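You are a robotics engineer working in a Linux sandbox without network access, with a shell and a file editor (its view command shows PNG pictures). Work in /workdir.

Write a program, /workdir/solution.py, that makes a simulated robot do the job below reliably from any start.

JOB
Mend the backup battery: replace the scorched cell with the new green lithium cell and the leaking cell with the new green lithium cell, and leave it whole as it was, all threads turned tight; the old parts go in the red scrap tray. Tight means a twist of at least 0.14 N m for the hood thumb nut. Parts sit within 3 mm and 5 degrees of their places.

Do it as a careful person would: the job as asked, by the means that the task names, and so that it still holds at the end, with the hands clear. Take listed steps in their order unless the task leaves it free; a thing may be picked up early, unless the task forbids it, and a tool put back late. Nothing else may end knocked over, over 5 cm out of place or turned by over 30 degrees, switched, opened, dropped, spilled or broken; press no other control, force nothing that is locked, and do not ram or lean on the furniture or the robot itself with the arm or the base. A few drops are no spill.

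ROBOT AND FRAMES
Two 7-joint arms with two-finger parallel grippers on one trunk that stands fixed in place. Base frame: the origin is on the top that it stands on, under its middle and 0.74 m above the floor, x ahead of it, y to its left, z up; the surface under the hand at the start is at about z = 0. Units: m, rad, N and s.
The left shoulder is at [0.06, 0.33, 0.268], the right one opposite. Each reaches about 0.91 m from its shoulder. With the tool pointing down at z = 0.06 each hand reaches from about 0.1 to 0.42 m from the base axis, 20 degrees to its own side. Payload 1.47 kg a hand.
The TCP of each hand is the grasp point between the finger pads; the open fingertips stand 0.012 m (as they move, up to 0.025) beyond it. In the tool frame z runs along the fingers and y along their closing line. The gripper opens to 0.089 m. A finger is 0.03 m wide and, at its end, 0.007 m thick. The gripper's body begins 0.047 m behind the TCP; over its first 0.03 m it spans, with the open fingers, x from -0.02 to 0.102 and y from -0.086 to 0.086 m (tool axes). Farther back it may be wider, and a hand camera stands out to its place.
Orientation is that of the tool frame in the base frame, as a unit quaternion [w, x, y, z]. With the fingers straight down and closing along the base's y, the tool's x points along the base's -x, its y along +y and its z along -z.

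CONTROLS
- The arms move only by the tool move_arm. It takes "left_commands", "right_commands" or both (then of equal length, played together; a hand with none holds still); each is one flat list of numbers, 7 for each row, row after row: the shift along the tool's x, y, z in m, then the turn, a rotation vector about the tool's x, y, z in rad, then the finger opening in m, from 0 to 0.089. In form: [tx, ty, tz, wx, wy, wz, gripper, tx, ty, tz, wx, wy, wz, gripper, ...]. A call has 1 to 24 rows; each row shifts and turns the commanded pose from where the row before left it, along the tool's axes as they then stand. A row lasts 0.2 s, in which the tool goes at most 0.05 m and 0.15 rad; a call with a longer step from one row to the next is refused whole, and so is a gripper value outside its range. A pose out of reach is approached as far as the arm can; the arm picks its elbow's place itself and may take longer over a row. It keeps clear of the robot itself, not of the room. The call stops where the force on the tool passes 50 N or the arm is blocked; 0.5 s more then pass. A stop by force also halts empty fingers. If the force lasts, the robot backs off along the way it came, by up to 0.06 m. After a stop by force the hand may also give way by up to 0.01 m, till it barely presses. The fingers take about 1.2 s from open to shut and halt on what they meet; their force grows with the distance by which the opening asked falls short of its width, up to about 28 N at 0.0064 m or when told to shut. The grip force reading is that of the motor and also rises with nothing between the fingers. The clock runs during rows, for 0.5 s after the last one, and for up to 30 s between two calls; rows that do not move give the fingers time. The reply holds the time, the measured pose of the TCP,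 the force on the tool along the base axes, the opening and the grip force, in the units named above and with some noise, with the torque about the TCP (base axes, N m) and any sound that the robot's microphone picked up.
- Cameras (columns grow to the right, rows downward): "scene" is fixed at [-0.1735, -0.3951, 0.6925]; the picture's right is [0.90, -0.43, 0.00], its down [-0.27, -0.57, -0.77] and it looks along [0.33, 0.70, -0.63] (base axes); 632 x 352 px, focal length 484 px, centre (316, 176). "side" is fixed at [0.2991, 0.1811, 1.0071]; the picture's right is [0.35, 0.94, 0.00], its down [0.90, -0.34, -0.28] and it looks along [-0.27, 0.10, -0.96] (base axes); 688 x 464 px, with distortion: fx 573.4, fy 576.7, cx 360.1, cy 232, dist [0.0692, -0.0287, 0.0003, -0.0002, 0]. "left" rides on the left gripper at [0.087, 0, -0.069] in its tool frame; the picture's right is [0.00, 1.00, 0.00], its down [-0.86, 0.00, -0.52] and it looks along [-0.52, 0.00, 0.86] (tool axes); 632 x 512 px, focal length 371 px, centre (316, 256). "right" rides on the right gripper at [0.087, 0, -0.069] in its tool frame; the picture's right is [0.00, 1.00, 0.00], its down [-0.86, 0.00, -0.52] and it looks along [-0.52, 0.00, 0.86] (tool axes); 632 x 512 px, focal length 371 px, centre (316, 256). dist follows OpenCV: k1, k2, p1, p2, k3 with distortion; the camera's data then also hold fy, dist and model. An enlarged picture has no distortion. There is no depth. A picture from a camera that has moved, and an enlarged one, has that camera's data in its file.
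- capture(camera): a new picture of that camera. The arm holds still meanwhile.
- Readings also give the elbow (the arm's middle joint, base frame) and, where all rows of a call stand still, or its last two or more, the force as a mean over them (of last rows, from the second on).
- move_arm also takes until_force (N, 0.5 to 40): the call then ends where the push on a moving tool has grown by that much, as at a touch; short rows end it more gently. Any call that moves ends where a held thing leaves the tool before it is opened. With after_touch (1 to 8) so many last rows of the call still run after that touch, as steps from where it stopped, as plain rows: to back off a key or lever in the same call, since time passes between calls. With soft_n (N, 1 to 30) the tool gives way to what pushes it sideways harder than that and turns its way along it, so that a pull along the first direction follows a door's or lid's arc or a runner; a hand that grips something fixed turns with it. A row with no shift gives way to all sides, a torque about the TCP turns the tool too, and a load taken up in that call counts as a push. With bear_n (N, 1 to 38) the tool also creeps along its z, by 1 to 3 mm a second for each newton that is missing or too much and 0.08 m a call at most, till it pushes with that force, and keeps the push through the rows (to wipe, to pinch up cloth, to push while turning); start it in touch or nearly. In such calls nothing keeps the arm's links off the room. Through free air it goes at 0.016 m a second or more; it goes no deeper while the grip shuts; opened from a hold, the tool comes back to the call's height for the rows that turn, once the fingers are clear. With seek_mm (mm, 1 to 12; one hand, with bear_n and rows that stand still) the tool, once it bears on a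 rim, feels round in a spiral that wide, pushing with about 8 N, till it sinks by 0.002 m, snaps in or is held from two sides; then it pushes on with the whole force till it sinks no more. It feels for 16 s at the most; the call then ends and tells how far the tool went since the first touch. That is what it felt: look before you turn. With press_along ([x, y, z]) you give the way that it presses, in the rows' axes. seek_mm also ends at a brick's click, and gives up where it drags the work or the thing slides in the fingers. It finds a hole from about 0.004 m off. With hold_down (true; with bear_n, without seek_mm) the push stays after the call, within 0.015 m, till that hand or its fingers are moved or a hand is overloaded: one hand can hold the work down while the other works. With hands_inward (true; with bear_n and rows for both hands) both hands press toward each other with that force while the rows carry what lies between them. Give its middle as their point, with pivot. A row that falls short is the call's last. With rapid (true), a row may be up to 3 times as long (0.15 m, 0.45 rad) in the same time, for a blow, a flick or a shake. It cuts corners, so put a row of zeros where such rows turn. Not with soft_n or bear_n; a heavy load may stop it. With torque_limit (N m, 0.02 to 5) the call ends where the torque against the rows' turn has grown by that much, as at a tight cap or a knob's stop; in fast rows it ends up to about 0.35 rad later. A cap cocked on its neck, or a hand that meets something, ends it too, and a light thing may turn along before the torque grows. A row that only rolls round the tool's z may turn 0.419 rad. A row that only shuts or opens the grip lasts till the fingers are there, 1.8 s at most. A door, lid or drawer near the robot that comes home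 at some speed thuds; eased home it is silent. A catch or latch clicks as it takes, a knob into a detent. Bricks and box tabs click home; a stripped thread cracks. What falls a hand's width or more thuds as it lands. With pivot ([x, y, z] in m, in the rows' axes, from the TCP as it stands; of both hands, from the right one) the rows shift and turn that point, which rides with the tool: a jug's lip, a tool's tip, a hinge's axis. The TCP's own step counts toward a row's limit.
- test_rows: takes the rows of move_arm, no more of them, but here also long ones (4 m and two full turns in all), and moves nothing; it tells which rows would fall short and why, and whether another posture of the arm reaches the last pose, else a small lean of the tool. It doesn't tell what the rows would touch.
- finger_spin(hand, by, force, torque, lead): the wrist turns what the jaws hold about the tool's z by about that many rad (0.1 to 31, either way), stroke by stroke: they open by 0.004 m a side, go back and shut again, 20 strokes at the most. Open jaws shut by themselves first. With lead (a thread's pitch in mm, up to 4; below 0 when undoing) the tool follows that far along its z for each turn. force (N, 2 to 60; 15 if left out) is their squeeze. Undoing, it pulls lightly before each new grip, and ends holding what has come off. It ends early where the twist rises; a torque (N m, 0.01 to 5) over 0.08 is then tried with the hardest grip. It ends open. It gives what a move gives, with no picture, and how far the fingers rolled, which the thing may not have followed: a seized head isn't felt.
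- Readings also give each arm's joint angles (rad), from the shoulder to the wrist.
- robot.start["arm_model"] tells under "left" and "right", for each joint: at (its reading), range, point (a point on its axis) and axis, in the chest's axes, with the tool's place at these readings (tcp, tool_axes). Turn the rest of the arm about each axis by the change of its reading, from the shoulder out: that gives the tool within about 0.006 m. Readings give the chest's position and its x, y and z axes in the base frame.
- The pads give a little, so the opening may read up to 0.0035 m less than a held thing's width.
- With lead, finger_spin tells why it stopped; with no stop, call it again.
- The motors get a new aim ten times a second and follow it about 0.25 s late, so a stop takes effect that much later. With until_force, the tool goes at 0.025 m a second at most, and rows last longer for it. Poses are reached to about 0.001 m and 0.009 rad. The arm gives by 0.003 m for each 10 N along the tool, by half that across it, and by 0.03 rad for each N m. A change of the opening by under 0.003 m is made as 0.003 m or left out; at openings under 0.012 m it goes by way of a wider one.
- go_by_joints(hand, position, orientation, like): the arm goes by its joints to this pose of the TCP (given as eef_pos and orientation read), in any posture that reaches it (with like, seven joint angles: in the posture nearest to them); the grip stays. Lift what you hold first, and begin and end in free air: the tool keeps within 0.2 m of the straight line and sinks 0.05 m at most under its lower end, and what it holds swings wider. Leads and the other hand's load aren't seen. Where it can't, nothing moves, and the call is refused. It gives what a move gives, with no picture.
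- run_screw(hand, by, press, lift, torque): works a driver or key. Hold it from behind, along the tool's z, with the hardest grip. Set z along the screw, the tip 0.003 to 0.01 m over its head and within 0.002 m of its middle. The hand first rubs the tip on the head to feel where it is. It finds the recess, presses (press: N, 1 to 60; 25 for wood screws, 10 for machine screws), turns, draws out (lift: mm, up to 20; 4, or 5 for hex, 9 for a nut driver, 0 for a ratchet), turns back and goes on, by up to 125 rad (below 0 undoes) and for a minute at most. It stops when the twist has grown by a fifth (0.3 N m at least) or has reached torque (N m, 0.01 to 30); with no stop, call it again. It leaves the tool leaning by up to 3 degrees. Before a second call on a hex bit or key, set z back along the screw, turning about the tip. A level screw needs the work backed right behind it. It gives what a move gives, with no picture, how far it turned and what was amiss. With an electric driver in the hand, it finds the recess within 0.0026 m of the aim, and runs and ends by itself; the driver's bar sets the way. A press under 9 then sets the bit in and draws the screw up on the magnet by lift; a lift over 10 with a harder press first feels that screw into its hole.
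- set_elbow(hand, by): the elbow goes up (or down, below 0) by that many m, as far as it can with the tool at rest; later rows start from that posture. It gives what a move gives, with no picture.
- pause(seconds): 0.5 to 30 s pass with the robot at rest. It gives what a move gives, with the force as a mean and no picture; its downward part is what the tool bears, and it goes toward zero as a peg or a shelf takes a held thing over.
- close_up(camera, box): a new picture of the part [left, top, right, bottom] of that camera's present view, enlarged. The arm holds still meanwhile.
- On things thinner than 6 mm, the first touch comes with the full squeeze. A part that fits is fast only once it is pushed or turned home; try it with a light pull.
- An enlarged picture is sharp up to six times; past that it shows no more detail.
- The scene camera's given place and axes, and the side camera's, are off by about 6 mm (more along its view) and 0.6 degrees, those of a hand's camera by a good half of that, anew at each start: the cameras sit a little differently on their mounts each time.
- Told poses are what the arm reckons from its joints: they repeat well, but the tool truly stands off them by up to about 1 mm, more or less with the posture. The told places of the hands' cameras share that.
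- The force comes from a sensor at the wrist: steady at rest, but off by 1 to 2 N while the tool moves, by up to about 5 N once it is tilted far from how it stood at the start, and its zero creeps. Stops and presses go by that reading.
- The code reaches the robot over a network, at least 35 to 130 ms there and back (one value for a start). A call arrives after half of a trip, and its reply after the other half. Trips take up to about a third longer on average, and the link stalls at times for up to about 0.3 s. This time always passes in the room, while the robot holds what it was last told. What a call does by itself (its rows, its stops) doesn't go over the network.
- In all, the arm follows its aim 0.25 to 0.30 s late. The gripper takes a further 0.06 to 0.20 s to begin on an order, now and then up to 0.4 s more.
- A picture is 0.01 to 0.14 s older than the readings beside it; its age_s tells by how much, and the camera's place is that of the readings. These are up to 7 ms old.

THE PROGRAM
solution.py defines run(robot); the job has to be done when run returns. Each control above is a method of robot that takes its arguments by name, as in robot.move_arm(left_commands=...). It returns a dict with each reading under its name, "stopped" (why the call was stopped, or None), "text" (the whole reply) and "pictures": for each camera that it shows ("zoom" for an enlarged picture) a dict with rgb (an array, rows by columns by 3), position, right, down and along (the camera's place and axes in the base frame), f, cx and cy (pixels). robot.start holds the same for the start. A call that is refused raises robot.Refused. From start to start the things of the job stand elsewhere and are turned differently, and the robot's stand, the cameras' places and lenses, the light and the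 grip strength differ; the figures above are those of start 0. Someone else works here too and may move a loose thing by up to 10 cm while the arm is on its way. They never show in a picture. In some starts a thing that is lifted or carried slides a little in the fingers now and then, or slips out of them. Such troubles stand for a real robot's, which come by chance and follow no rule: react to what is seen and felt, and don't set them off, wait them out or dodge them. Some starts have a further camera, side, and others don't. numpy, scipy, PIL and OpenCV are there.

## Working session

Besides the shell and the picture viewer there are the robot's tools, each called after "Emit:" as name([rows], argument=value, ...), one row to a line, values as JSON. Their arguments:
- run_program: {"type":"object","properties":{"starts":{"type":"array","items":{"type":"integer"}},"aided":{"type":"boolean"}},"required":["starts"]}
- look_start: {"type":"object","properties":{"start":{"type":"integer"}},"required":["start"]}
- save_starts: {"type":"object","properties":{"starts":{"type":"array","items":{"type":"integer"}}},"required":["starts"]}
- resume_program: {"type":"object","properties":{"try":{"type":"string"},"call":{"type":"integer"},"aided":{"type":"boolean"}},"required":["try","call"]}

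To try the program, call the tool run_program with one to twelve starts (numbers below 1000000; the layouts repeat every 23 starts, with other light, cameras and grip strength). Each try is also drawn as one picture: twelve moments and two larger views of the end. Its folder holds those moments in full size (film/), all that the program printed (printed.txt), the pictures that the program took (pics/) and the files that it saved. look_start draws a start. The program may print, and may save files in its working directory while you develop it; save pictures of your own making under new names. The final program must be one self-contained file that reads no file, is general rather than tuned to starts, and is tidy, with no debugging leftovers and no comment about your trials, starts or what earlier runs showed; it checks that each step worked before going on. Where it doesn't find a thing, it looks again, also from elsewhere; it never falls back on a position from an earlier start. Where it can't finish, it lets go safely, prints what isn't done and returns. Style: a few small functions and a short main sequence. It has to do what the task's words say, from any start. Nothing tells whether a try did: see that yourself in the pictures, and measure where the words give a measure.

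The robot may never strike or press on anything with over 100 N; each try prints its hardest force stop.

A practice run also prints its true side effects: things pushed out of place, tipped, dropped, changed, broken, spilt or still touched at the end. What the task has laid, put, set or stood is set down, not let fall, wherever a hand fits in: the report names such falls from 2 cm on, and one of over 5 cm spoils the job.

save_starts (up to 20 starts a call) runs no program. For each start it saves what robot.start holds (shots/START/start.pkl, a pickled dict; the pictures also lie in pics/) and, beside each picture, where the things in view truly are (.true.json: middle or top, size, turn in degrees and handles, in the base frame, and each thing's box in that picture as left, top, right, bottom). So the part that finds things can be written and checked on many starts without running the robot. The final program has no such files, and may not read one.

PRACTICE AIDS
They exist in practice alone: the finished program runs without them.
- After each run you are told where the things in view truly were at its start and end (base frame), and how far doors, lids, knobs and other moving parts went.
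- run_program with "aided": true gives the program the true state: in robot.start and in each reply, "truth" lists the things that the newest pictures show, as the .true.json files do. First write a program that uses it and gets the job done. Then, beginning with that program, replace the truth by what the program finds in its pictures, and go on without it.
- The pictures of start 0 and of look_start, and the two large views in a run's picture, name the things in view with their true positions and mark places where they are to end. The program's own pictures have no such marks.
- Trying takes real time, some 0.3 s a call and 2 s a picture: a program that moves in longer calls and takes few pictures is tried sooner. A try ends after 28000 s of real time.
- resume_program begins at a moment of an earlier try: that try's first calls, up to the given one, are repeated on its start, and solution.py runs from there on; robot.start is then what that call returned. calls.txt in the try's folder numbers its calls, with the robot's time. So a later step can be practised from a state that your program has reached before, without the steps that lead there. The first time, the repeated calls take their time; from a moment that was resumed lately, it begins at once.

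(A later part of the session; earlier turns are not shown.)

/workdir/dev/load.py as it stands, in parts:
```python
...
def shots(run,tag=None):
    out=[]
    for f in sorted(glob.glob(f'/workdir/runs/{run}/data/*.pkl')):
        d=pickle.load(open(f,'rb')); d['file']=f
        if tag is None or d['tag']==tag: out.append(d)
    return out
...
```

```bash
cd /workdir && cat dev/proxy.py dev/load.py dev/vis.py dev/mont.py /tmp/t7.py /tmp/list.py solution.py; ls runs
```

```text
import time, pickle, numpy as np, builtins, os
_log=open('log.txt','w')
def log(*a): builtins.print(*a,file=_log,flush=True)
class Proxy:
    "logs calls and keeps pictures with truth"
    def __init__(s,robot,quiet=False):
        s.r=robot; s.start=robot.start; s.Refused=robot.Refused; s.n=0; s.t0=time.time(); s.truth=robot.start.get('truth',[]); s.quiet=quiet; s.tag=''; s.last=robot.start
        os.makedirs('data',exist_ok=True)
    def __getattr__(s,name):
        f=getattr(s.r,name)
        def g(**k):
            s.n+=1
            try: r=f(**k)
            except s.Refused as e:
                log('#%d'%s.n,name,'REFUSED',e); raise
            if 'truth' in r: s.truth=r['truth']
            if name in('capture','close_up'):
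                pickle.dump(dict(pic=list(r['pictures'].values())[0],truth=r.get('truth'),tag=s.tag,reply={a:b for a,b in s.last.items() if a not in('pictures','truth','text','arm_model')}),open('data/%04d.pkl'%s.n,'wb'))
                log('#%d'%s.n,name,s.tag)
            elif name=='test_rows':
                if not s.quiet and 'every row' not in r['text']: log('#%d'%s.n,'test',r['text'][:200].replace('\n',' '))
            else:
                s.last=r
                h='right' if ('right_commands' in k or k.get('hand')=='right') else 'left'
                known=('time_s','left_','right_','chest','stopped')
                extra=[l[:150] for l in r['text'].split('\n') if l and not l.startswith(known) and 'joints allow' not in l and 'head pan' not in l]
                kk={a:b for a,b in k.items() if 'commands' not in a and a not in('like','orientation')}
                n=len(k.get(h+'_commands',[]))//7
                log('#%d'%s.n,'%.0f/%.0f'%(r['time_s'],time.time()-s.t0),name[:4],h[0],n,kk or '','p',r[h+'_eef_pos'],'F',r[h+'_contact_force'],'Tz',r[h+'_ft_torque'][2],'w',r[h+'_gripper_width'],'J',[round(j,1) for j in r[h+'_joint angles']],('STOP '+r['stopped'][:70]) if r['stopped'] else '',*extra)
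            return r
        return g
import pickle,glob,sys,numpy as np,cv2
def shots(run,tag=None):
    out=[]
    for f in sorted(glob.glob(f'/workdir/runs/{run}/data/*.pkl')):
        d=pickle.load(open(f,'rb')); d['file']=f
        if tag is None or d['tag']==tag: out.append(d)
    return out
def source(*names):
    return '\n'.join(open(f).read() for f in sorted(glob.glob('/workdir/src/*.py')) if not names or f.split('/')[-1][0] in names)
import json
def pic(path):
    p=json.load(open(path+'.json')); p={k:(np.array(v) if isinstance(v,list) else v) for k,v in p.items()}
    p['rgb']=cv2.imread(path+'.png')[...,::-1].copy(); return p
from load import *
def note(*a): print(*[np.round(x,4 if np.max(np.abs(x))<1 else 2) if isinstance(x,(float,np.ndarray,np.floating)) else x for x in a])
exec(source('a','b','c'),globals())
CAM=shift(0.087,0,-0.069); CAM[:3,:3]=np.array([[0,1,0],[-0.8557,0,-0.5175],[-0.5175,0,0.8557]]).T
def toolpose(d):
    if 'left_orientation' not in d.get('reply',{}):
        p=d['pic']; T=shift(*p['position']); T[:3,:3]=np.c_[p['right'],p['down'],p['along']]; return T@inv(CAM)
    w,x,y,z=d['reply']['left_orientation']
    return from_step(np.r_[d['reply']['left_eef_pos'],Rotation.from_quat([x,y,z,w]).as_rotvec()])
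def mkview(d,wood):
    T=toolpose(d); v=View(d['pic'],wood,[apply(T,b) for b in finger_boxes(d.get('reply',{}).get('left_gripper_width',0.089))]); v.rgb=d['pic']['rgb']; return v
def truth(S,name):
    o={}
    for d in S:
        for t in d['truth'] or []:
            if name in t['name'] and 'centre' in t: o[tuple(t['centre'])]=t
    return list(o.values())
def draw(v,items,size=None,scale=3):
    im=v.rgb.copy(); im[np.isnan(v.layers[0])]//=2; im[np.isnan(v.layers[0]),2]+=60
    im=cv2.resize(im,None,fx=scale,fy=scale,interpolation=cv2.INTER_CUBIC); allp=[]
    for marks,pose in items:
        val,w=v.match(marks,pose[None]); T=inv(v.told@View.mount)@pose
        p=apply(T,marks[:,:3]); a=np.cross(p,marks[:,3:6]@T[:3,:3].T); px=v.pixels(p+marks[:,9:10]*a/norm(a,axis=1,keepdims=True))
        for q,m,x,ww in zip(px,marks,val[0],w[0]):
            if ww>0.2:
                allp.append(q); c=((0,255,255) if x>0.4 else (255,0,255)) if m[10]<0 else ((0,0,255) if x>0.5 else (255,255,0))
                cv2.circle(im,tuple(((q+.5)*scale*16-8).astype(int)),24,c,-1,cv2.LINE_AA,4)
    if size:
        c=(np.mean(allp,0)*scale if allp else np.array([316,256])*scale)
        im=cv2.getRectSubPix(im,size,tuple(map(float,c)))
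    return im
def save(ims,cols,f='/tmp/m.png'):
    while len(ims)%cols: ims.append(ims[0]*0)
    cv2.imwrite(f,np.vstack([np.hstack(ims[i:i+cols]) for i in range(0,len(ims),cols)])[...,::-1])
import sys,cv2,numpy as np
out=sys.argv[1]; cols=int(sys.argv[2]); sc=float(sys.argv[3]); fs=sys.argv[4:]
ims=[]
for f in fs:
    im=cv2.imread(f); 
    im=cv2.resize(im,None,fx=sc,fy=sc,interpolation=cv2.INTER_AREA if sc<1 else cv2.INTER_CUBIC)
    cv2.putText(im,f.split('/')[-1][:-4],(4,16),0,0.55,(0,255,255),2); ims.append(im)
H=max(i.shape[0] for i in ims);W=max(i.shape[1] for i in ims)
ims=[cv2.copyMakeBorder(i,0,H-i.shape[0],0,W-i.shape[1],0) for i in ims]
while len(ims)%cols: ims.append(ims[0]*0)
cv2.imwrite(out,np.vstack([np.hstack(ims[i:i+cols]) for i in range(0,len(ims),cols)]))
import sys,time; sys.path.insert(0,'/workdir/dev')
from vis import *
ims=[];maps=[]
for run in ('018_start23','018_start32','019_start15','019_start22'):
    S=shots(run); wood=wood_colour([d['pic'] for d in S if d['tag']=='survey']); View.mount=np.eye(4)
    t=time.time(); V=[mkview(d,wood) for d in S if d['tag']=='survey']; C=[mkview(d,wood) for d in S if d['tag']=='calib']
    room=Room(V); print(run,'room',round(time.time()-t,1)); t=time.time()
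    M=np.vstack([BASE,moved(HOOD,0,0,0.094),pair(moved(NUT,0,0,NUT_TOP),STUD)])
    def find(name,M,rests,V,spread,allowed=lambda p:True):
        t=time.time(); seeds=search(M,V,room,rests,allowed); t1=time.time()-t
        F=sorted([fit(M,V,s,spread,300) for s in seeds],key=lambda f:-f[1])
        print('  ',name,'%.1f %.1f'%(t1,time.time()-t),*['(%.0f %.0f %.0f y%.0f z%.1f: %.2f)'%(*f[0][:3,3]*1000,np.degrees(yaw_of(f[0])),f[0][2,2],f[1]) for f in F]); return F
    B=find('battery',M,[np.eye(4)],V,[0.015,0.012,0.004,0,0,0.15])[0][0]
    t=time.time(); calibrate(V+C,[apply(B,np.array([s,0,NUT_TOP])) for s in (-STUD,STUD)]); print('   calib',time.time()-t)
    room=Room(V,C)
    B=find('battery',M,[np.eye(4)],V,[0.015,0.012,0.004,0,0,0.15])[0][0]
    print('   truth',[(t['centre'],t['yaw']) for n in('base','tray') for t in truth(S,n)],[t['centre'] for t in truth(S,'green') if t['centre'][2]!=0.043])
    T=find('tray',TRAY,[shift(z=0.028)],V,[0.015,0.015,0.003,0,0,0.4])[0][0]
    F=find('cell',NEW_CELL,Part('new cell').rests,V,[0.008,0.008,0.012,0.3,0.3,0],lambda p:(abs(apply(inv(B),p[:3,3])[:2])>(0.09,0.035)).any())
    maps.append(cv2.resize(cv2.applyColorMap((np.sqrt(room.heights/0.3)*255).clip(0,255).astype(np.uint8),cv2.COLORMAP_TURBO)[::-1,::-1,::-1],(780,480),interpolation=cv2.INTER_NEAREST))
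    K=[mkview(d,wood) for d in S if d['tag']=='cells' and d['pic']['f']<400]
    for f in F[:2]:
        P,q=fit(NEW_CELL,K,f[0],[0.004,0.004,0.004,0.1,0.1,0]); print('    near',(P[:3,3]*1000).round(1),P[:3,2].round(2),q)
        v=max(K,key=lambda v:score(NEW_CELL,[v],P[None])[0]); ims.append(draw(v,[(NEW_CELL,P)],(390,390)))
save(ims,4,'/tmp/a.png'); save(maps,2,'/tmp/b.png')
cv2.imwrite('/tmp/m.png',np.vstack([cv2.imread('/tmp/a.png'),cv2.imread('/tmp/b.png')]))
import pickle,json,glob
for s in range(23):
    d=pickle.load(open(f'shots/{s}/start.pkl','rb'))
    th={}
    print('==',s,'L',d['left_eef_pos'],d['left_orientation'],'R',d['right_eef_pos'],d['right_orientation'],d['chest position'],list(d['pictures']))
    for f in glob.glob(f'shots/{s}/pics/*.true.json'):
        for t in json.load(open(f))['things']:
            if 'centre' in t: th[(t['name'],tuple(t['centre']))]=t
    for k in sorted(th):
        t=th[k]
        if k[0] in('red contact board','grey battery hood'):continue
        print('   ',k[0],t['centre'],t.get('size'),t.get('yaw'),t.get('tilt') or '')
import sys
sys.path.insert(0,'/workdir/dev')
from proxy import *
exec(open('/workdir/src/a_motion.py').read())
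def run(robot):
    robot=Proxy(robot)
    R=Arm(robot,'right'); L=Arm(robot,'left')
    p=R.pose(); R.move([shift(z=0.36-p[2,3])@p, tool_pose([0.36,-0.2,0.36],-0.6), tool_pose([0.32,-0.42,0.36],-1.57)])
    rad=np.radians
    robot.tag='survey'
    for x,y,z,yaw in [(0.25,0.52,0.34,-70),(0.30,0.28,0.34,-90),(0.28,0.05,0.34,-110),(0.30,-0.15,0.34,-180),(0.40,0.02,0.34,-180),(0.43,0.26,0.34,-180),(0.36,0.50,0.34,-180),(0.29,0.36,0.34,-260),(0.28,0.12,0.34,-270),(0.26,-0.12,0.34,-270)]:
        g=tool_pose([x,y,z],rad(yaw))
        why=L.move(route(L.aim,g,0.34))
        robot.capture(camera='left')
    b=[t for t in robot.truth if 'base' in t['name']]
    for t in robot.start['truth']+robot.truth:
        if 'base' in t['name']: b=t
    B=shift(*b['centre'][:2])@turn(z=rad(b['yaw']))
    far=apply(B,np.array([0.074,0,0]))
    robot.tag='calib'
    for z,rolls in ((0.22,(270,180,90)),(0.14,(90,180,270))):
        for th in rolls:
            g=tool_pose([far[0],far[1],z],bearing(far)-rad(th))
            r=route(L.aim,g,max(z,min(0.22,L.aim[2,3])))
            if L.reaches(r):
                L.move(r); robot.capture(camera='left')
    robot.tag='cells'
    L.move([shift(z=0.2-L.aim[2,3])@L.aim])
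    seen={}
    import glob
    for f in sorted(glob.glob('data/*.pkl')):
        for t in pickle.load(open(f,'rb'))['truth']:
            if 'green' in t['name'] and abs(t['centre'][2]-0.043)>0.002: seen[tuple(t['centre'])]=t
    for c in seen:
        c=np.array(c); q=SHOULDER+(c[:2]-SHOULDER)*max(1,0.21/radius(c))
        for th in (140,220):
            g=tool_pose([*q,0.17],bearing(q)-rad(th)); r=route(L.aim,g,0.19)
            if L.reaches(r):
                L.move(r); robot.capture(camera='left')

                L.robot.close_up(camera='left',box=[158,60,474,316])
    robot.tag='reach'; robot.quiet=True
    L.move(route(L.aim,tool_pose([0.27,0.36,0.2],np.pi),0.2))
    L.reply=robot.set_elbow(hand='left',by=0.3)
    L.fingers(0.034)
    def test(g,h):
        r=route(L.aim,g,h); steps=[to_step(inv(a)@b) for a,b in zip([L.aim]+r,r)]
        t=robot.test_rows(**L.commands(steps))['text']
        return '.' if 'every row' in t else ('b' if "robot's body" in t else 'j' if 'joint' in t else 'r')
    if robot.start['left_eef_pos'][0]<0.44 and robot.start['left_eef_pos'][0]>0.42:
      for az in (0,):
        for z,h in ((0.121,0.16),(0.06,0.11),(0.02,0.08)):
          for r in (0.10,0.12,0.14,0.16,0.17,0.18,0.19) if z<0.1 else (0.15,0.16,0.17,0.18,0.19):
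            p=SHOULDER+r*np.array([np.cos(rad(az)),np.sin(rad(az))])
            out=[]
            for tilt in ((0,) if z>0.1 else (-45,-30,0,15,30,45)):
                ths=(40,60,90,120,150,180,210,240,270,300,320) if tilt==0 else (20,40,60,300,320,340) if tilt<0 else (120,150,180,210,240)
                out.append('%d:'%tilt+''.join(test(tool_pose([*p,z],rad(az-th),rad(tilt)),h) for th in ths))
            log('REACH z',z,'r',r,' '.join(out))
003_start0
004_start0
005_start10
006_start10
007_start10
008_start10
009_start10
010_start10
011_start10
012_start10
013_start10
014_start10
015_start10
016_start10
017_start21
017_start9
018_start23
018_start32
019_start15
019_start22
```

```bash
cd /workdir && python /tmp/list.py | cut -c1-150 | grep -v -E "0\.043\]" | head -150; cat dev/ex.py
```

```text
== 0 L [0.3168, 0.4458, 0.2639] [0.0, -0.002, 1.0, -0.001] R [0.3156, 0.0538, 0.3711] [0.001, -0.002, 1.0, -0.002] [0.0001, 0.0001, 0.2682] ['scene', 
    backup battery base [0.161, 0.168, 0.054] [0.176, 0.064, 0.107] -100.0 
    battery leaflet [0.428, 0.209, 0.133] [0.42, 0.193, 0.265] -91.0 
    blue cloth [0.43, 0.525, 0.022] None None 
    green lithium cell [0.131, 0.492, 0.033] [0.018, 0.018, 0.065] -34.0 
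    green lithium cell [0.207, 0.379, 0.033] [0.018, 0.018, 0.065] 14.0 
    hood thumb nut [0.148, 0.095, 0.1] [0.022, 0.022, 0.013] -100.0 
    hood thumb nut [0.174, 0.241, 0.1] [0.022, 0.022, 0.013] -100.0 
    new cell holder [0.225, 0.473, 0.01] [0.1, 0.06, 0.02] -83.0 
    red scrap tray [0.232, -0.02, 0.014] [0.11, 0.13, 0.028] -94.0 
    relay box [0.228, -0.198, 0.013] [0.052, 0.078, 0.026] -90.0 
    six pole terminal [0.188, 0.302, 0.011] [0.034, 0.015, 0.022] -92.0 
    teal t-shirt [0.479, -0.183, 0.035] None None 
== 1 L [0.4546, 0.4767, 0.344] [0.0, 0.0, 1.0, 0.0] R [0.3894, -0.0403, 0.3239] [0.0, 0.0, 1.0, 0.0] [-0.0, 0.0001, 0.268] ['scene', 'right', 'left', 
    backup battery base [0.28, 0.077, 0.054] [0.176, 0.064, 0.107] -66.0 
    battery leaflet [0.493, 0.104, 0.133] [0.42, 0.193, 0.265] -89.0 
    blue cloth [0.431, 0.425, 0.022] None None 
    green lithium cell [0.182, 0.297, 0.039] [0.018, 0.018, 0.065] -64.0 
    green lithium cell [0.235, 0.388, 0.033] [0.018, 0.018, 0.065] -23.0 
    hood thumb nut [0.249, 0.145, 0.1] [0.022, 0.022, 0.013] -66.0 
    hood thumb nut [0.31, 0.01, 0.1] [0.022, 0.022, 0.013] -66.0 
    red scrap tray [0.264, -0.127, 0.014] [0.11, 0.13, 0.028] -83.0 
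    relay box [0.228, -0.298, 0.013] [0.052, 0.078, 0.026] -90.0 
    teal t-shirt [0.479, -0.283, 0.035] None None 
== 2 L [0.3331, 0.5083, 0.3478] [0.0, 0.0, 1.0, 0.0] R [0.3881, 0.0543, 0.2732] [0.001, 0.0, 1.0, -0.001] [0.0002, -0.0001, 0.2681] ['scene', 'right',
    backup battery base [0.13, 0.164, 0.054] [0.176, 0.064, 0.107] -124.0 
    battery leaflet [0.429, 0.158, 0.133] [0.42, 0.193, 0.265] -97.0 
    blue cloth [0.43, 0.525, 0.022] None None 
    green lithium cell [0.235, 0.429, 0.033] [0.018, 0.018, 0.065] 74.0 
    green lithium cell [0.25, 0.497, 0.033] [0.018, 0.018, 0.065] 134.0 
    hood thumb nut [0.089, 0.103, 0.1] [0.022, 0.022, 0.013] -124.0 
    hood thumb nut [0.172, 0.225, 0.1] [0.022, 0.022, 0.013] -124.0 
    new cell holder [0.166, 0.405, 0.01] [0.1, 0.06, 0.02] -68.0 
    red scrap tray [0.193, -0.03, 0.014] [0.11, 0.13, 0.028] -80.0 
    teal t-shirt [0.479, -0.183, 0.035] None None 
== 3 L [0.3747, 0.5178, 0.3067] [0.0, 0.0, 1.0, 0.0] R [0.3899, 0.0371, 0.3064] [0.0, -0.001, 1.0, 0.0] [0.0001, 0.0001, 0.2681] ['scene', 'right', 'l
    backup battery base [0.317, 0.258, 0.054] [0.176, 0.064, 0.107] -94.0 
    battery leaflet [0.48, 0.21, 0.133] [0.42, 0.193, 0.265] -89.0 
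    blue cloth [0.43, 0.525, 0.022] None None 
    green lithium cell [0.186, 0.469, 0.039] [0.018, 0.018, 0.065] -100.0 
    green lithium cell [0.234, 0.374, 0.033] [0.018, 0.018, 0.065] -132.0 
    hood thumb nut [0.312, 0.184, 0.1] [0.022, 0.022, 0.013] -94.0 
    hood thumb nut [0.323, 0.332, 0.1] [0.022, 0.022, 0.013] -94.0 
    red scrap tray [0.247, 0.013, 0.014] [0.11, 0.13, 0.028] -52.0 
    teal t-shirt [0.479, -0.183, 0.035] None None 
== 4 L [0.3533, 0.3857, 0.3459] [0.0, 0.0, 1.0, 0.001] R [0.3875, 0.0533, 0.3189] [0.0, -0.001, 1.0, 0.0] [-0.0, 0.0, 0.268] ['scene', 'right', 'left'
    backup battery base [0.302, 0.164, 0.054] [0.176, 0.064, 0.107] -113.0 
    battery leaflet [0.504, 0.09, 0.133] [0.42, 0.193, 0.265] -88.0 
    blue cloth [0.43, 0.425, 0.022] None None 
    green lithium cell [0.179, 0.318, 0.039] [0.018, 0.018, 0.065] -107.0 
    green lithium cell [0.235, 0.285, 0.033] [0.018, 0.018, 0.065] -89.0 
    hood thumb nut [0.273, 0.096, 0.1] [0.022, 0.022, 0.013] -113.0 
    hood thumb nut [0.33, 0.232, 0.1] [0.022, 0.022, 0.013] -113.0 
    red scrap tray [0.217, -0.063, 0.014] [0.11, 0.13, 0.028] -168.0 
    six pole terminal [0.188, 0.202, 0.011] [0.034, 0.015, 0.022] -92.0 
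== 5 L [0.3621, 0.47, 0.3518] [0.0, 0.0, 1.0, 0.0] R [0.389, 0.0415, 0.3003] [0.0, 0.0, 1.0, 0.0] [0.0001, 0.0001, 0.2681] ['scene', 'right', 'left', 
    backup battery base [0.145, 0.067, 0.054] [0.176, 0.064, 0.107] -86.0 
    battery leaflet [0.415, 0.077, 0.133] [0.42, 0.193, 0.265] -99.0 
    blue cloth [0.431, 0.425, 0.022] None None 
    green lithium cell [0.221, 0.272, 0.033] [0.018, 0.018, 0.065] 22.0 
    green lithium cell [0.271, 0.304, 0.009] [0.018, 0.018, 0.065] -97.0 90
    hood thumb nut [0.14, 0.141, 0.1] [0.022, 0.022, 0.013] -86.0 
    hood thumb nut [0.15, -0.006, 0.1] [0.022, 0.022, 0.013] -86.0 
    new cell holder [0.198, 0.361, 0.01] [0.1, 0.06, 0.02] -87.0 
    red scrap tray [0.16, -0.132, 0.014] [0.11, 0.13, 0.028] -79.0 
    six pole terminal [0.188, 0.202, 0.011] [0.034, 0.015, 0.022] -92.0 
    teal t-shirt [0.479, -0.283, 0.035] None None 
== 6 L [0.3233, 0.4248, 0.3584] [0.0, -0.001, 1.0, 0.0] R [0.4626, 0.0096, 0.3563] [0.001, -0.002, 1.0, -0.002] [0.0001, -0.0001, 0.2681] ['scene', 'r
    backup battery base [0.259, 0.248, 0.054] [0.176, 0.064, 0.107] -92.0 
    battery leaflet [0.482, 0.2, 0.133] [0.42, 0.193, 0.265] -96.0 
    blue cloth [0.43, 0.525, 0.022] None None 
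    green lithium cell [0.119, 0.514, 0.009] [0.018, 0.018, 0.065] 68.0 90
    green lithium cell [0.227, 0.385, 0.033] [0.018, 0.018, 0.065] -119.0 
    hood thumb nut [0.257, 0.174, 0.1] [0.022, 0.022, 0.013] -92.0 
    hood thumb nut [0.262, 0.322, 0.1] [0.022, 0.022, 0.013] -92.0 
    new cell holder [0.169, 0.439, 0.01] [0.1, 0.06, 0.02] -107.0 
    teal t-shirt [0.479, -0.183, 0.035] None None 
== 7 L [0.3933, 0.4605, 0.2795] [0.0, 0.0, 1.0, -0.001] R [0.4616, 0.033, 0.3038] [0.0, 0.0, 1.0, 0.0] [0.0, 0.0, 0.268] ['scene', 'right', 'left', 's
    backup battery base [0.313, 0.306, 0.054] [0.176, 0.064, 0.107] -95.0 
    battery leaflet [0.5, 0.192, 0.133] [0.42, 0.193, 0.265] -94.0 
    blue cloth [0.43, 0.525, 0.022] None None 
    green lithium cell [0.139, 0.492, 0.033] [0.018, 0.018, 0.065] 23.0 
    green lithium cell [0.259, 0.429, 0.009] [0.018, 0.018, 0.065] 127.0 90
    hood thumb nut [0.307, 0.232, 0.1] [0.022, 0.022, 0.013] -95.0 
    hood thumb nut [0.319, 0.38, 0.1] [0.022, 0.022, 0.013] -95.0 
    new cell holder [0.198, 0.42, 0.01] [0.1, 0.06, 0.02] -92.0 
    red scrap tray [0.247, 0.032, 0.014] [0.11, 0.13, 0.028] 161.0 
    teal t-shirt [0.479, -0.183, 0.035] None None 
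== 8 L [0.3862, 0.4561, 0.3206] [0.0, -0.001, 1.0, 0.0] R [0.4999, 0.0461, 0.2698] [0.0, -0.001, 1.0, 0.0] [0.0, -0.0, 0.2678] ['scene', 'right', 'lef
    backup battery base [0.286, 0.42, 0.054] [0.176, 0.064, 0.107] -79.0 
    battery leaflet [0.474, 0.155, 0.133] [0.42, 0.193, 0.265] -85.0 
    blue cloth [0.43, 0.525, 0.022] None None 
    green lithium cell [0.153, 0.492, 0.033] [0.018, 0.018, 0.065] 146.0 
    green lithium cell [0.181, 0.372, 0.039] [0.018, 0.018, 0.065] -134.0 
    hood thumb nut [0.272, 0.493, 0.1] [0.022, 0.022, 0.013] -79.0 
    hood thumb nut [0.301, 0.347, 0.1] [0.022, 0.022, 0.013] -79.0 
    new cell holder [0.181, 0.419, 0.01] [0.1, 0.06, 0.02] -89.0 
    teal t-shirt [0.479, -0.183, 0.035] None None 
== 9 L [0.3849, 0.5118, 0.3089] [0.0, -0.001, 1.0, 0.0] R [0.4613, 0.0344, 0.2629] [0.0, -0.001, 1.0, 0.001] [0.0001, -0.0001, 0.2679] ['scene', 'righ
    backup battery base [0.083, 0.149, 0.054] [0.176, 0.064, 0.107] -106.0 
    battery leaflet [0.5, 0.107, 0.133] [0.42, 0.193, 0.265] -94.0 
    blue cloth [0.43, 0.475, 0.022] None None 
    green lithium cell [0.189, 0.41, 0.039] [0.018, 0.018, 0.065] -130.0 
    green lithium cell [0.235, 0.35, 0.033] [0.018, 0.018, 0.065] 143.0 
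    hood thumb nut [0.063, 0.078, 0.1] [0.022, 0.022, 0.013] -106.0 
    hood thumb nut [0.103, 0.221, 0.1] [0.022, 0.022, 0.013] -106.0 
    new cell holder [0.167, 0.4, 0.01] [0.1, 0.06, 0.02] -81.0 
    red scrap tray [0.268, -0.038, 0.014] [0.11, 0.13, 0.028] -112.0 
    teal t-shirt [0.479, -0.233, 0.035] None None 
== 10 L [0.4172, 0.4835, 0.3121] [0.0, 0.0, 1.0, 0.0] R [0.3907, 0.0268, 0.3675] [0.0, 0.0, 1.0, 0.0] [0.0001, -0.0, 0.268] ['scene', 'right', 'left',
    backup battery base [0.278, 0.198, 0.054] [0.176, 0.064, 0.107] -88.0 
    battery leaflet [0.491, 0.161, 0.133] [0.42, 0.193, 0.265] -98.0 
    blue cloth [0.43, 0.525, 0.022] None None 
    green lithium cell [0.183, 0.368, 0.033] [0.018, 0.018, 0.065] 21.0 
    green lithium cell [0.232, 0.414, 0.033] [0.018, 0.018, 0.065] 15.0 
    hood thumb nut [0.275, 0.272, 0.1] [0.022, 0.022, 0.013] -88.0 
    hood thumb nut [0.281, 0.124, 0.1] [0.022, 0.022, 0.013] -88.0 
    new cell holder [0.166, 0.469, 0.01] [0.1, 0.06, 0.02] -98.0 
    teal t-shirt [0.479, -0.183, 0.035] None None 
== 11 L [0.4037, 0.5103, 0.3491] [0.0, 0.0, 1.0, 0.0] R [0.3887, 0.0441, 0.2789] [0.0, -0.001, 1.0, 0.0] [-0.0001, -0.0, 0.2681] ['scene', 'right', 'l
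    backup battery base [0.191, 0.165, 0.054] [0.176, 0.064, 0.107] -95.0 
    battery leaflet [0.472, 0.161, 0.133] [0.42, 0.193, 0.265] -104.0 
    blue cloth [0.43, 0.525, 0.022] None None 
    green lithium cell [0.181, 0.496, 0.033] [0.018, 0.018, 0.065] -46.0 
    green lithium cell [0.206, 0.443, 0.039] [0.018, 0.018, 0.065] -56.0 
    hood thumb nut [0.184, 0.092, 0.1] [0.022, 0.022, 0.013] -95.0 
    hood thumb nut [0.198, 0.239, 0.1] [0.022, 0.022, 0.013] -95.0 
    new cell holder [0.21, 0.395, 0.01] [0.1, 0.06, 0.02] -72.0 
    red scrap tray [0.196, -0.011, 0.014] [0.11, 0.13, 0.028] -103.0 
    relay box [0.228, -0.198, 0.013] [0.052, 0.078, 0.026] -90.0 
    six pole terminal [0.188, 0.302, 0.011] [0.034, 0.015, 0.022] -92.0 
    teal t-shirt [0.479, -0.183, 0.035] None None 
== 12 L [0.3956, 0.4305, 0.365] [0.001, 0.0, 1.0, 0.0] R [0.39, 0.0307, 0.3535] [0.001, -0.001, 1.0, -0.001] [0.0, 0.0, 0.2679] ['scene', 'right', 'le
    backup battery base [0.271, 0.179, 0.054] [0.176, 0.064, 0.107] -110.0 
    battery leaflet [0.51, 0.18, 0.133] [0.42, 0.193, 0.265] -90.0 
    blue cloth [0.43, 0.525, 0.022] None None 
    green lithium cell [0.158, 0.46, 0.039] [0.018, 0.018, 0.065] 12.0 
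    green lithium cell [0.237, 0.467, 0.033] [0.018, 0.018, 0.065] -37.0 
    hood thumb nut [0.246, 0.11, 0.1] [0.022, 0.022, 0.013] -110.0 
    hood thumb nut [0.297, 0.249, 0.1] [0.022, 0.022, 0.013] -110.0 
    new cell holder [0.175, 0.425, 0.01] [0.1, 0.06, 0.02] -102.0 
    red scrap tray [0.224, -0.002, 0.014] [0.11, 0.13, 0.028] -98.0 
    teal t-shirt [0.479, -0.183, 0.035] None None 
== 13 L [0.186, 0.7104, 0.3604] [0.0, 0.0, 1.0, 0.0] R [0.3883, 0.0503, 0.2906] [0.0, -0.001, 1.0, 0.001] [-0.0001, -0.0001, 0.2682] ['scene', 'right'
    backup battery base [0.272, 0.181, 0.054] [0.176, 0.064, 0.107] -53.0 
    battery leaflet [0.491, 0.188, 0.133] [0.42, 0.193, 0.265] -92.0 
    green lithium cell [0.145, 0.495, 0.033] [0.018, 0.018, 0.065] 104.0 
    green lithium cell [0.224, 0.42, 0.033] [0.018, 0.018, 0.065] 68.0 
    hood thumb nut [0.227, 0.24, 0.1] [0.022, 0.022, 0.013] -53.0 
    hood thumb nut [0.316, 0.121, 0.1] [0.022, 0.022, 0.013] -53.0 
import numpy as np, time, os, sys, pickle
_log=open("log.txt","w")
import builtins
def print(*a,**k): builtins.print(*a,file=_log,flush=True)
from scipy.spatial.transform import Rotation as Rot
def quatR(q): return Rot.from_quat([q[1],q[2],q[3],q[0]]).as_matrix()
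def Rquat(R):
    q=Rot.from_matrix(R).as_quat(); return [float(q[3]),float(q[0]),float(q[1]),float(q[2])]
def down(yaw,tilt=0.0):
    "yaw: direction (deg) in which the camera looks, i.e. of tool -x; tilt: lean of the fingers forward"
    R0=np.array([[-1,0,0],[0,1,0],[0,0,-1.]])
    return Rot.from_euler('z',yaw,degrees=True).as_matrix()@R0@Rot.from_euler('y',-tilt,degrees=True).as_matrix()
class X:
    def __init__(s,robot):
        s.r=robot; s.last=robot.start; s.grip={h:min(0.089,round(robot.start[h+'_gripper_width'],3)) for h in('left','right')}
    def pose(s,h): return np.array(s.last[h+'_eef_pos']),quatR(s.last[h+'_orientation'])
    def rows(s,h,p,R,g,step=0.045,astep=0.14):
        p0,R0=s.pose(h)
        if R is None: R=R0
        w=Rot.from_matrix(R0.T@R).as_rotvec(); d=np.array(p)-p0
        n=max(1,int(np.ceil(max(np.linalg.norm(d)/step,np.linalg.norm(w)/astep))))
        out=[];Rk=R0
        for k in range(n):
            out.append([*(Rk.T@d/n),*(w/n),g]); Rk=Rk@Rot.from_rotvec(w/n).as_matrix()
        return out
    def show(s,h,tag=''):
        r=s.last
        print(tag,h,'t',r['time_s'],'p',r[h+'_eef_pos'],'q',r[h+'_orientation'],'F',r[h+'_contact_force'],'T',r[h+'_ft_torque'],'w',r[h+'_gripper_width'],r[h+'_finger_force'],'J',r[h+'_joint angles'],'STOP' if r['stopped'] else '',r['stopped'] or '',flush=True)
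        known=('time_s','left_','right_','chest')
        for l in r['text'].split('\n'):
            if l and not l.startswith(known): print('     |',l)
    def go(s,h,p,R=None,g=None,step=0.045,**kw):
        if g is not None: s.grip[h]=g
        rows=s.rows(h,p,R,s.grip[h],step)
        for i in range(0,len(rows),24):
            s.last=s.r.move_arm(**{h+'_commands':[float(v) for row in rows[i:i+24] for v in row]},**kw)
            if s.last['stopped']: break
        s.show(h,'go')
        return s.last
    def fingers(s,h,g):
        s.grip[h]=g
        s.last=s.r.move_arm(**{h+'_commands':[0,0,0,0,0,0,g]}); s.show(h,'grip')
    def call(s,name,h,**kw):
        s.last=getattr(s.r,name)(**kw); s.show(h,name); return s.last

def rotm(a,q):
    K=np.array([[0,-a[2],a[1]],[a[2],0,-a[0]],[-a[1],a[0],0]]); return np.eye(3)+np.sin(q)*K+(1-np.cos(q))*K@K
class Kin:
    def __init__(s,start,h):
        m=start['arm_model'][h]; s.c=np.array(start['chest position'])
        s.at=np.array(m['at']); s.rng=np.array(m['range']); s.pt=np.array(m['point'])+s.c; s.ax=np.array(m['axis']); s.ax/=np.linalg.norm(s.ax,axis=1)[:,None]
        s.tcp=np.array(m['tcp'])+s.c; s.R=Rot.from_matrix(np.array(m['tool_axes']).T).as_matrix()
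    def fk(s,q):
        R=np.eye(3);t=np.zeros(3);P=[];A=[]
        for i in range(7):
            P.append(R@s.pt[i]+t);A.append(R@s.ax[i])
            Ri=rotm(s.ax[i],q[i]-s.at[i]); t=t+R@(s.pt[i]-Ri@s.pt[i]); R=R@Ri
        return R@s.tcp+t,R@s.R,np.array(P),np.array(A)
    def ik(s,p,R,q,it=60):
        q=np.array(q,float)
        for _ in range(it):
            pp,RR,P,A=s.fk(q)
            e=np.r_[p-pp,0.3*Rot.from_matrix(R@RR.T).as_rotvec()]
            if np.abs(e).max()<1e-5: return q
            J=np.vstack([np.cross(A,pp-P).T,0.3*A.T])
            d=J.T@np.linalg.solve(J@J.T+1e-4*np.eye(6),e)
            q=np.clip(q+d*min(1,0.4/np.abs(d).max()),s.rng[:,0],s.rng[:,1])
        return None
def things(robot,name):
    r=robot.capture(camera='side'); 
    return [t for t in r['truth'] if name in t['name']]
def tr(r,*names):
    for t in r.get('truth',[]):
        if any(n in t['name'] for n in names): print('   T',t['name'],t.get('centre'),t.get('yaw'),t.get('tilt'),t.get('foot_top_z'))
def fine(x,h,p,R,n=3):
    p=np.array(p)
    x.go(h,p,R)
    for i in range(n):
        p0,R0=x.pose(h); e=p-p0; w=Rot.from_matrix(R0.T@R).as_rotvec()
        if np.abs(e).max()<0.00025 and np.abs(w).max()<0.003: break
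        x.last=x.r.move_arm(**{h+'_commands':[float(v) for v in [*(R0.T@e*0.8),*(w*0.8),x.grip[h]]]})
    x.show(h,'fine%d'%i)
def lower(x,h,d,f=3,**kw):
    n=min(24,int(np.ceil(d/0.002)))
    x.last=x.r.move_arm(**{h+'_commands':[0,0,d/n,0,0,0,x.grip[h]]*n},until_force=f,**kw); x.show(h,'LOWER'); return x.last
def rise(x,h,d):
    n=min(24,int(np.ceil(d/0.01)))
    x.last=x.r.move_arm(**{h+'_commands':[0,0,-d/n,0,0,0,x.grip[h]]*n}); x.show(h,'rise'); return x.last
```

View /workdir/start0/pics/000_side.png

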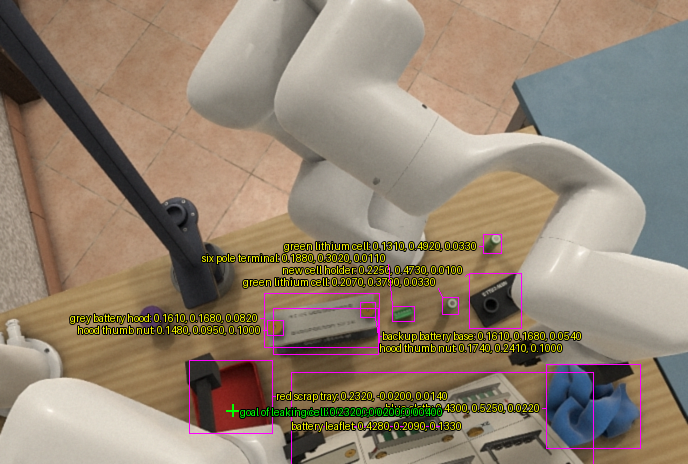

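View /tmp/m.png

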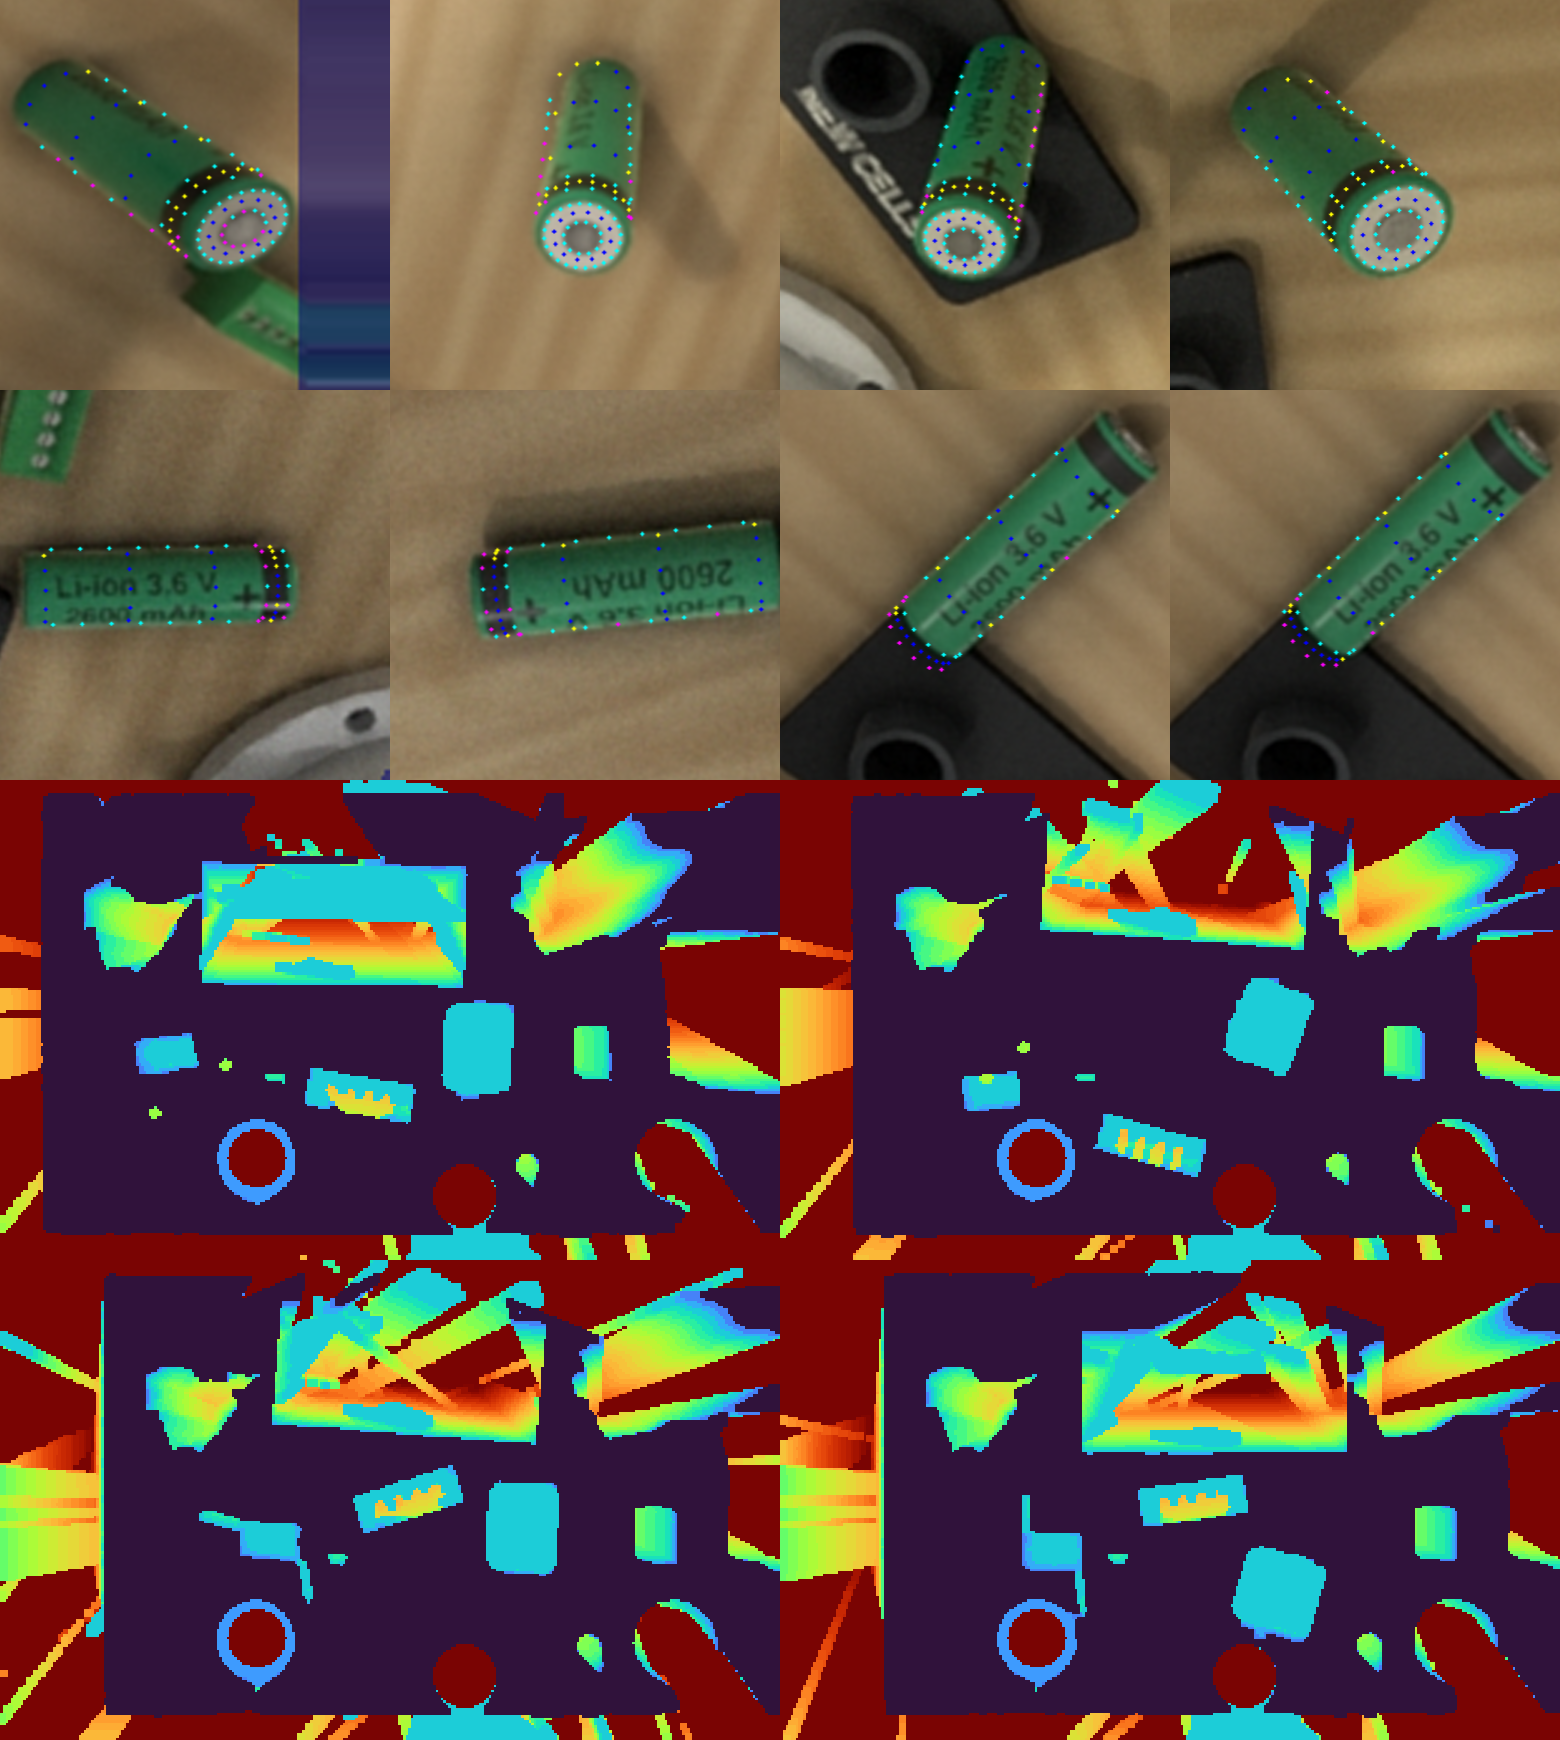

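```bash
cd /workdir && python /tmp/list.py | cut -c1-110 | grep -v -E "0\.043\]" | grep -v -E "nut|teal|cloth|relay|terminal" | sed -n '/== 13/,$p'
```

```text
== 13 L [0.186, 0.7104, 0.3604] [0.0, 0.0, 1.0, 0.0] R [0.3883, 0.0503, 0.2906] [0.0, -0.001, 1.0, 0.001] [-0.
    backup battery base [0.272, 0.181, 0.054] [0.176, 0.064, 0.107] -53.0 
    battery leaflet [0.491, 0.188, 0.133] [0.42, 0.193, 0.265] -92.0 
    green lithium cell [0.145, 0.495, 0.033] [0.018, 0.018, 0.065] 104.0 
    green lithium cell [0.224, 0.42, 0.033] [0.018, 0.018, 0.065] 68.0 
    red scrap tray [0.189, -0.031, 0.014] [0.11, 0.13, 0.028] -112.0 
== 14 L [0.3187, 0.4228, 0.3727] [0.001, 0.0, 1.0, 0.0] R [0.4627, 0.0085, 0.3225] [0.0, 0.0, 1.0, 0.0] [0.000
    backup battery base [0.222, 0.178, 0.054] [0.176, 0.064, 0.107] -64.0 
    battery leaflet [0.467, 0.191, 0.133] [0.42, 0.193, 0.265] -90.0 
    green lithium cell [0.153, 0.415, 0.039] [0.018, 0.018, 0.065] 163.0 
    green lithium cell [0.238, 0.422, 0.033] [0.018, 0.018, 0.065] -40.0 
    new cell holder [0.177, 0.408, 0.01] [0.1, 0.06, 0.02] -85.0 
== 15 L [0.4282, 0.4494, 0.3192] [0.001, -0.001, 1.0, 0.0] R [0.5006, -0.0333, 0.2971] [0.0, 0.0, 1.0, 0.0] [-
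    backup battery base [0.281, 0.09, 0.054] [0.176, 0.064, 0.107] -72.0 
    battery leaflet [0.478, 0.089, 0.133] [0.42, 0.193, 0.265] -95.0 
    green lithium cell [0.15, 0.251, 0.009] [0.018, 0.018, 0.065] -79.0 90
    green lithium cell [0.25, 0.392, 0.009] [0.018, 0.018, 0.065] 165.0 90
    new cell holder [0.216, 0.309, 0.01] [0.1, 0.06, 0.02] -96.0 
    red scrap tray [0.236, -0.091, 0.014] [0.11, 0.13, 0.028] -93.0 
== 16 L [0.4062, 0.4282, 0.3199] [0.0, -0.001, 1.0, 0.0] R [0.4544, 0.085, 0.292] [-0.001, 0.0, 1.0, 0.0] [0.0
    backup battery base [0.301, 0.161, 0.054] [0.176, 0.064, 0.107] -86.0 
    battery leaflet [0.521, 0.102, 0.133] [0.42, 0.193, 0.265] -89.0 
    green lithium cell [0.171, 0.361, 0.039] [0.018, 0.018, 0.065] -110.0 
    green lithium cell [0.243, 0.435, 0.009] [0.018, 0.018, 0.065] 116.0 90
    new cell holder [0.181, 0.402, 0.01] [0.1, 0.06, 0.02] -64.0 
    red scrap tray [0.161, 0.002, 0.014] [0.11, 0.13, 0.028] -173.0 
== 17 L [0.4177, 0.4591, 0.36] [-0.002, 0.001, 1.0, 0.0] R [0.4619, 0.0359, 0.2673] [0.0, 0.001, 1.0, -0.001] 
    backup battery base [0.288, 0.159, 0.054] [0.176, 0.064, 0.107] -91.0 
    battery leaflet [0.438, 0.059, 0.133] [0.42, 0.193, 0.265] -90.0 
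    green lithium cell [0.192, 0.228, 0.009] [0.018, 0.018, 0.065] 118.0 90
    green lithium cell [0.241, 0.288, 0.009] [0.018, 0.018, 0.065] 16.0 90
    new cell holder [0.209, 0.365, 0.01] [0.1, 0.06, 0.02] -74.0 
    red scrap tray [0.135, -0.041, 0.014] [0.11, 0.13, 0.028] 4.0 
== 18 L [0.3652, 0.3892, 0.3528] [0.0, 0.0, 1.0, 0.0] R [0.3835, 0.0783, 0.3075] [0.0, -0.001, 1.0, 0.0] [-0.0
    backup battery base [0.111, 0.163, 0.054] [0.176, 0.064, 0.107] -114.0 
    battery leaflet [0.464, 0.165, 0.133] [0.42, 0.193, 0.265] -94.0 
    green lithium cell [0.111, 0.462, 0.009] [0.018, 0.018, 0.065] 85.0 90
    green lithium cell [0.236, 0.473, 0.033] [0.018, 0.018, 0.065] 112.0 
    red scrap tray [0.203, -0.029, 0.014] [0.11, 0.13, 0.028] -93.0 
== 19 L [0.4066, 0.431, 0.3664] [0.0, 0.0, 1.0, 0.0] R [0.4626, 0.0071, 0.263] [0.001, -0.001, 1.0, 0.0] [0.00
    backup battery base [0.253, 0.174, 0.054] [0.176, 0.064, 0.107] -130.0 
    battery leaflet [0.471, 0.156, 0.133] [0.42, 0.193, 0.265] -89.0 
    green lithium cell [0.154, 0.515, 0.009] [0.018, 0.018, 0.065] 9.0 90
    green lithium cell [0.206, 0.369, 0.033] [0.018, 0.018, 0.065] -16.0 
    red scrap tray [0.166, -0.03, 0.014] [0.11, 0.13, 0.028] -78.0 
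== 20 L [0.3514, 0.5317, 0.2854] [0.0, 0.0, 1.0, 0.0] R [0.3872, 0.0601, 0.3384] [0.0, 0.0, 1.0, 0.0] [0.0001,
    backup battery base [0.143, 0.078, 0.054] [0.176, 0.064, 0.107] -75.0 
    battery leaflet [0.449, 0.075, 0.133] [0.42, 0.193, 0.265] -95.0 
    green lithium cell [0.161, 0.286, 0.039] [0.018, 0.018, 0.065] -3.0 
    green lithium cell [0.237, 0.385, 0.033] [0.018, 0.018, 0.065] -30.0 
    new cell holder [0.174, 0.337, 0.01] [0.1, 0.06, 0.02] -78.0 
== 21 L [0.3966, 0.4787, 0.2702] [0.0, -0.001, 1.0, 0.0] R [0.3893, 0.0471, 0.2979] [0.0, 0.0, 1.0, 0.0] [0.00
    backup battery base [0.111, 0.162, 0.054] [0.176, 0.064, 0.107] -81.0 
    battery leaflet [0.448, 0.078, 0.133] [0.42, 0.193, 0.265] -85.0 
    green lithium cell [0.226, 0.397, 0.033] [0.018, 0.018, 0.065] 171.0 
    green lithium cell [0.227, 0.279, 0.033] [0.018, 0.018, 0.065] 66.0 
    red scrap tray [0.221, -0.12, 0.014] [0.11, 0.13, 0.028] -28.0 
== 22 L [0.4634, 0.4558, 0.3165] [0.001, 0.001, 1.0, 0.0] R [0.5399, -0.0043, 0.2777] [0.0, -0.001, 1.0, 0.0] 
    backup battery base [0.278, 0.083, 0.054] [0.176, 0.064, 0.107] -82.0 
    battery leaflet [0.448, 0.048, 0.133] [0.42, 0.193, 0.265] -90.0 
    green lithium cell [0.13, 0.259, 0.009] [0.018, 0.018, 0.065] -84.0 90
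    green lithium cell [0.261, 0.347, 0.009] [0.018, 0.018, 0.065] -91.0 90
    new cell holder [0.198, 0.304, 0.01] [0.1, 0.06, 0.02] -91.0 
```

```bash
cd /workdir && python - <<'E'
import sys; sys.path.insert(0,'dev')
from load import *
S=shots('019_start22','survey')
ims=[cv2.resize(d['pic']['rgb'],None,fx=0.62,fy=0.62,interpolation=cv2.INTER_AREA) for d in S]
ims+=[ims[0]*0]*2
cv2.imwrite('/tmp/m.png',np.vstack([np.hstack(ims[i:i+4]) for i in range(0,12,4)])[...,::-1])
E
```

```text
(no output)
```

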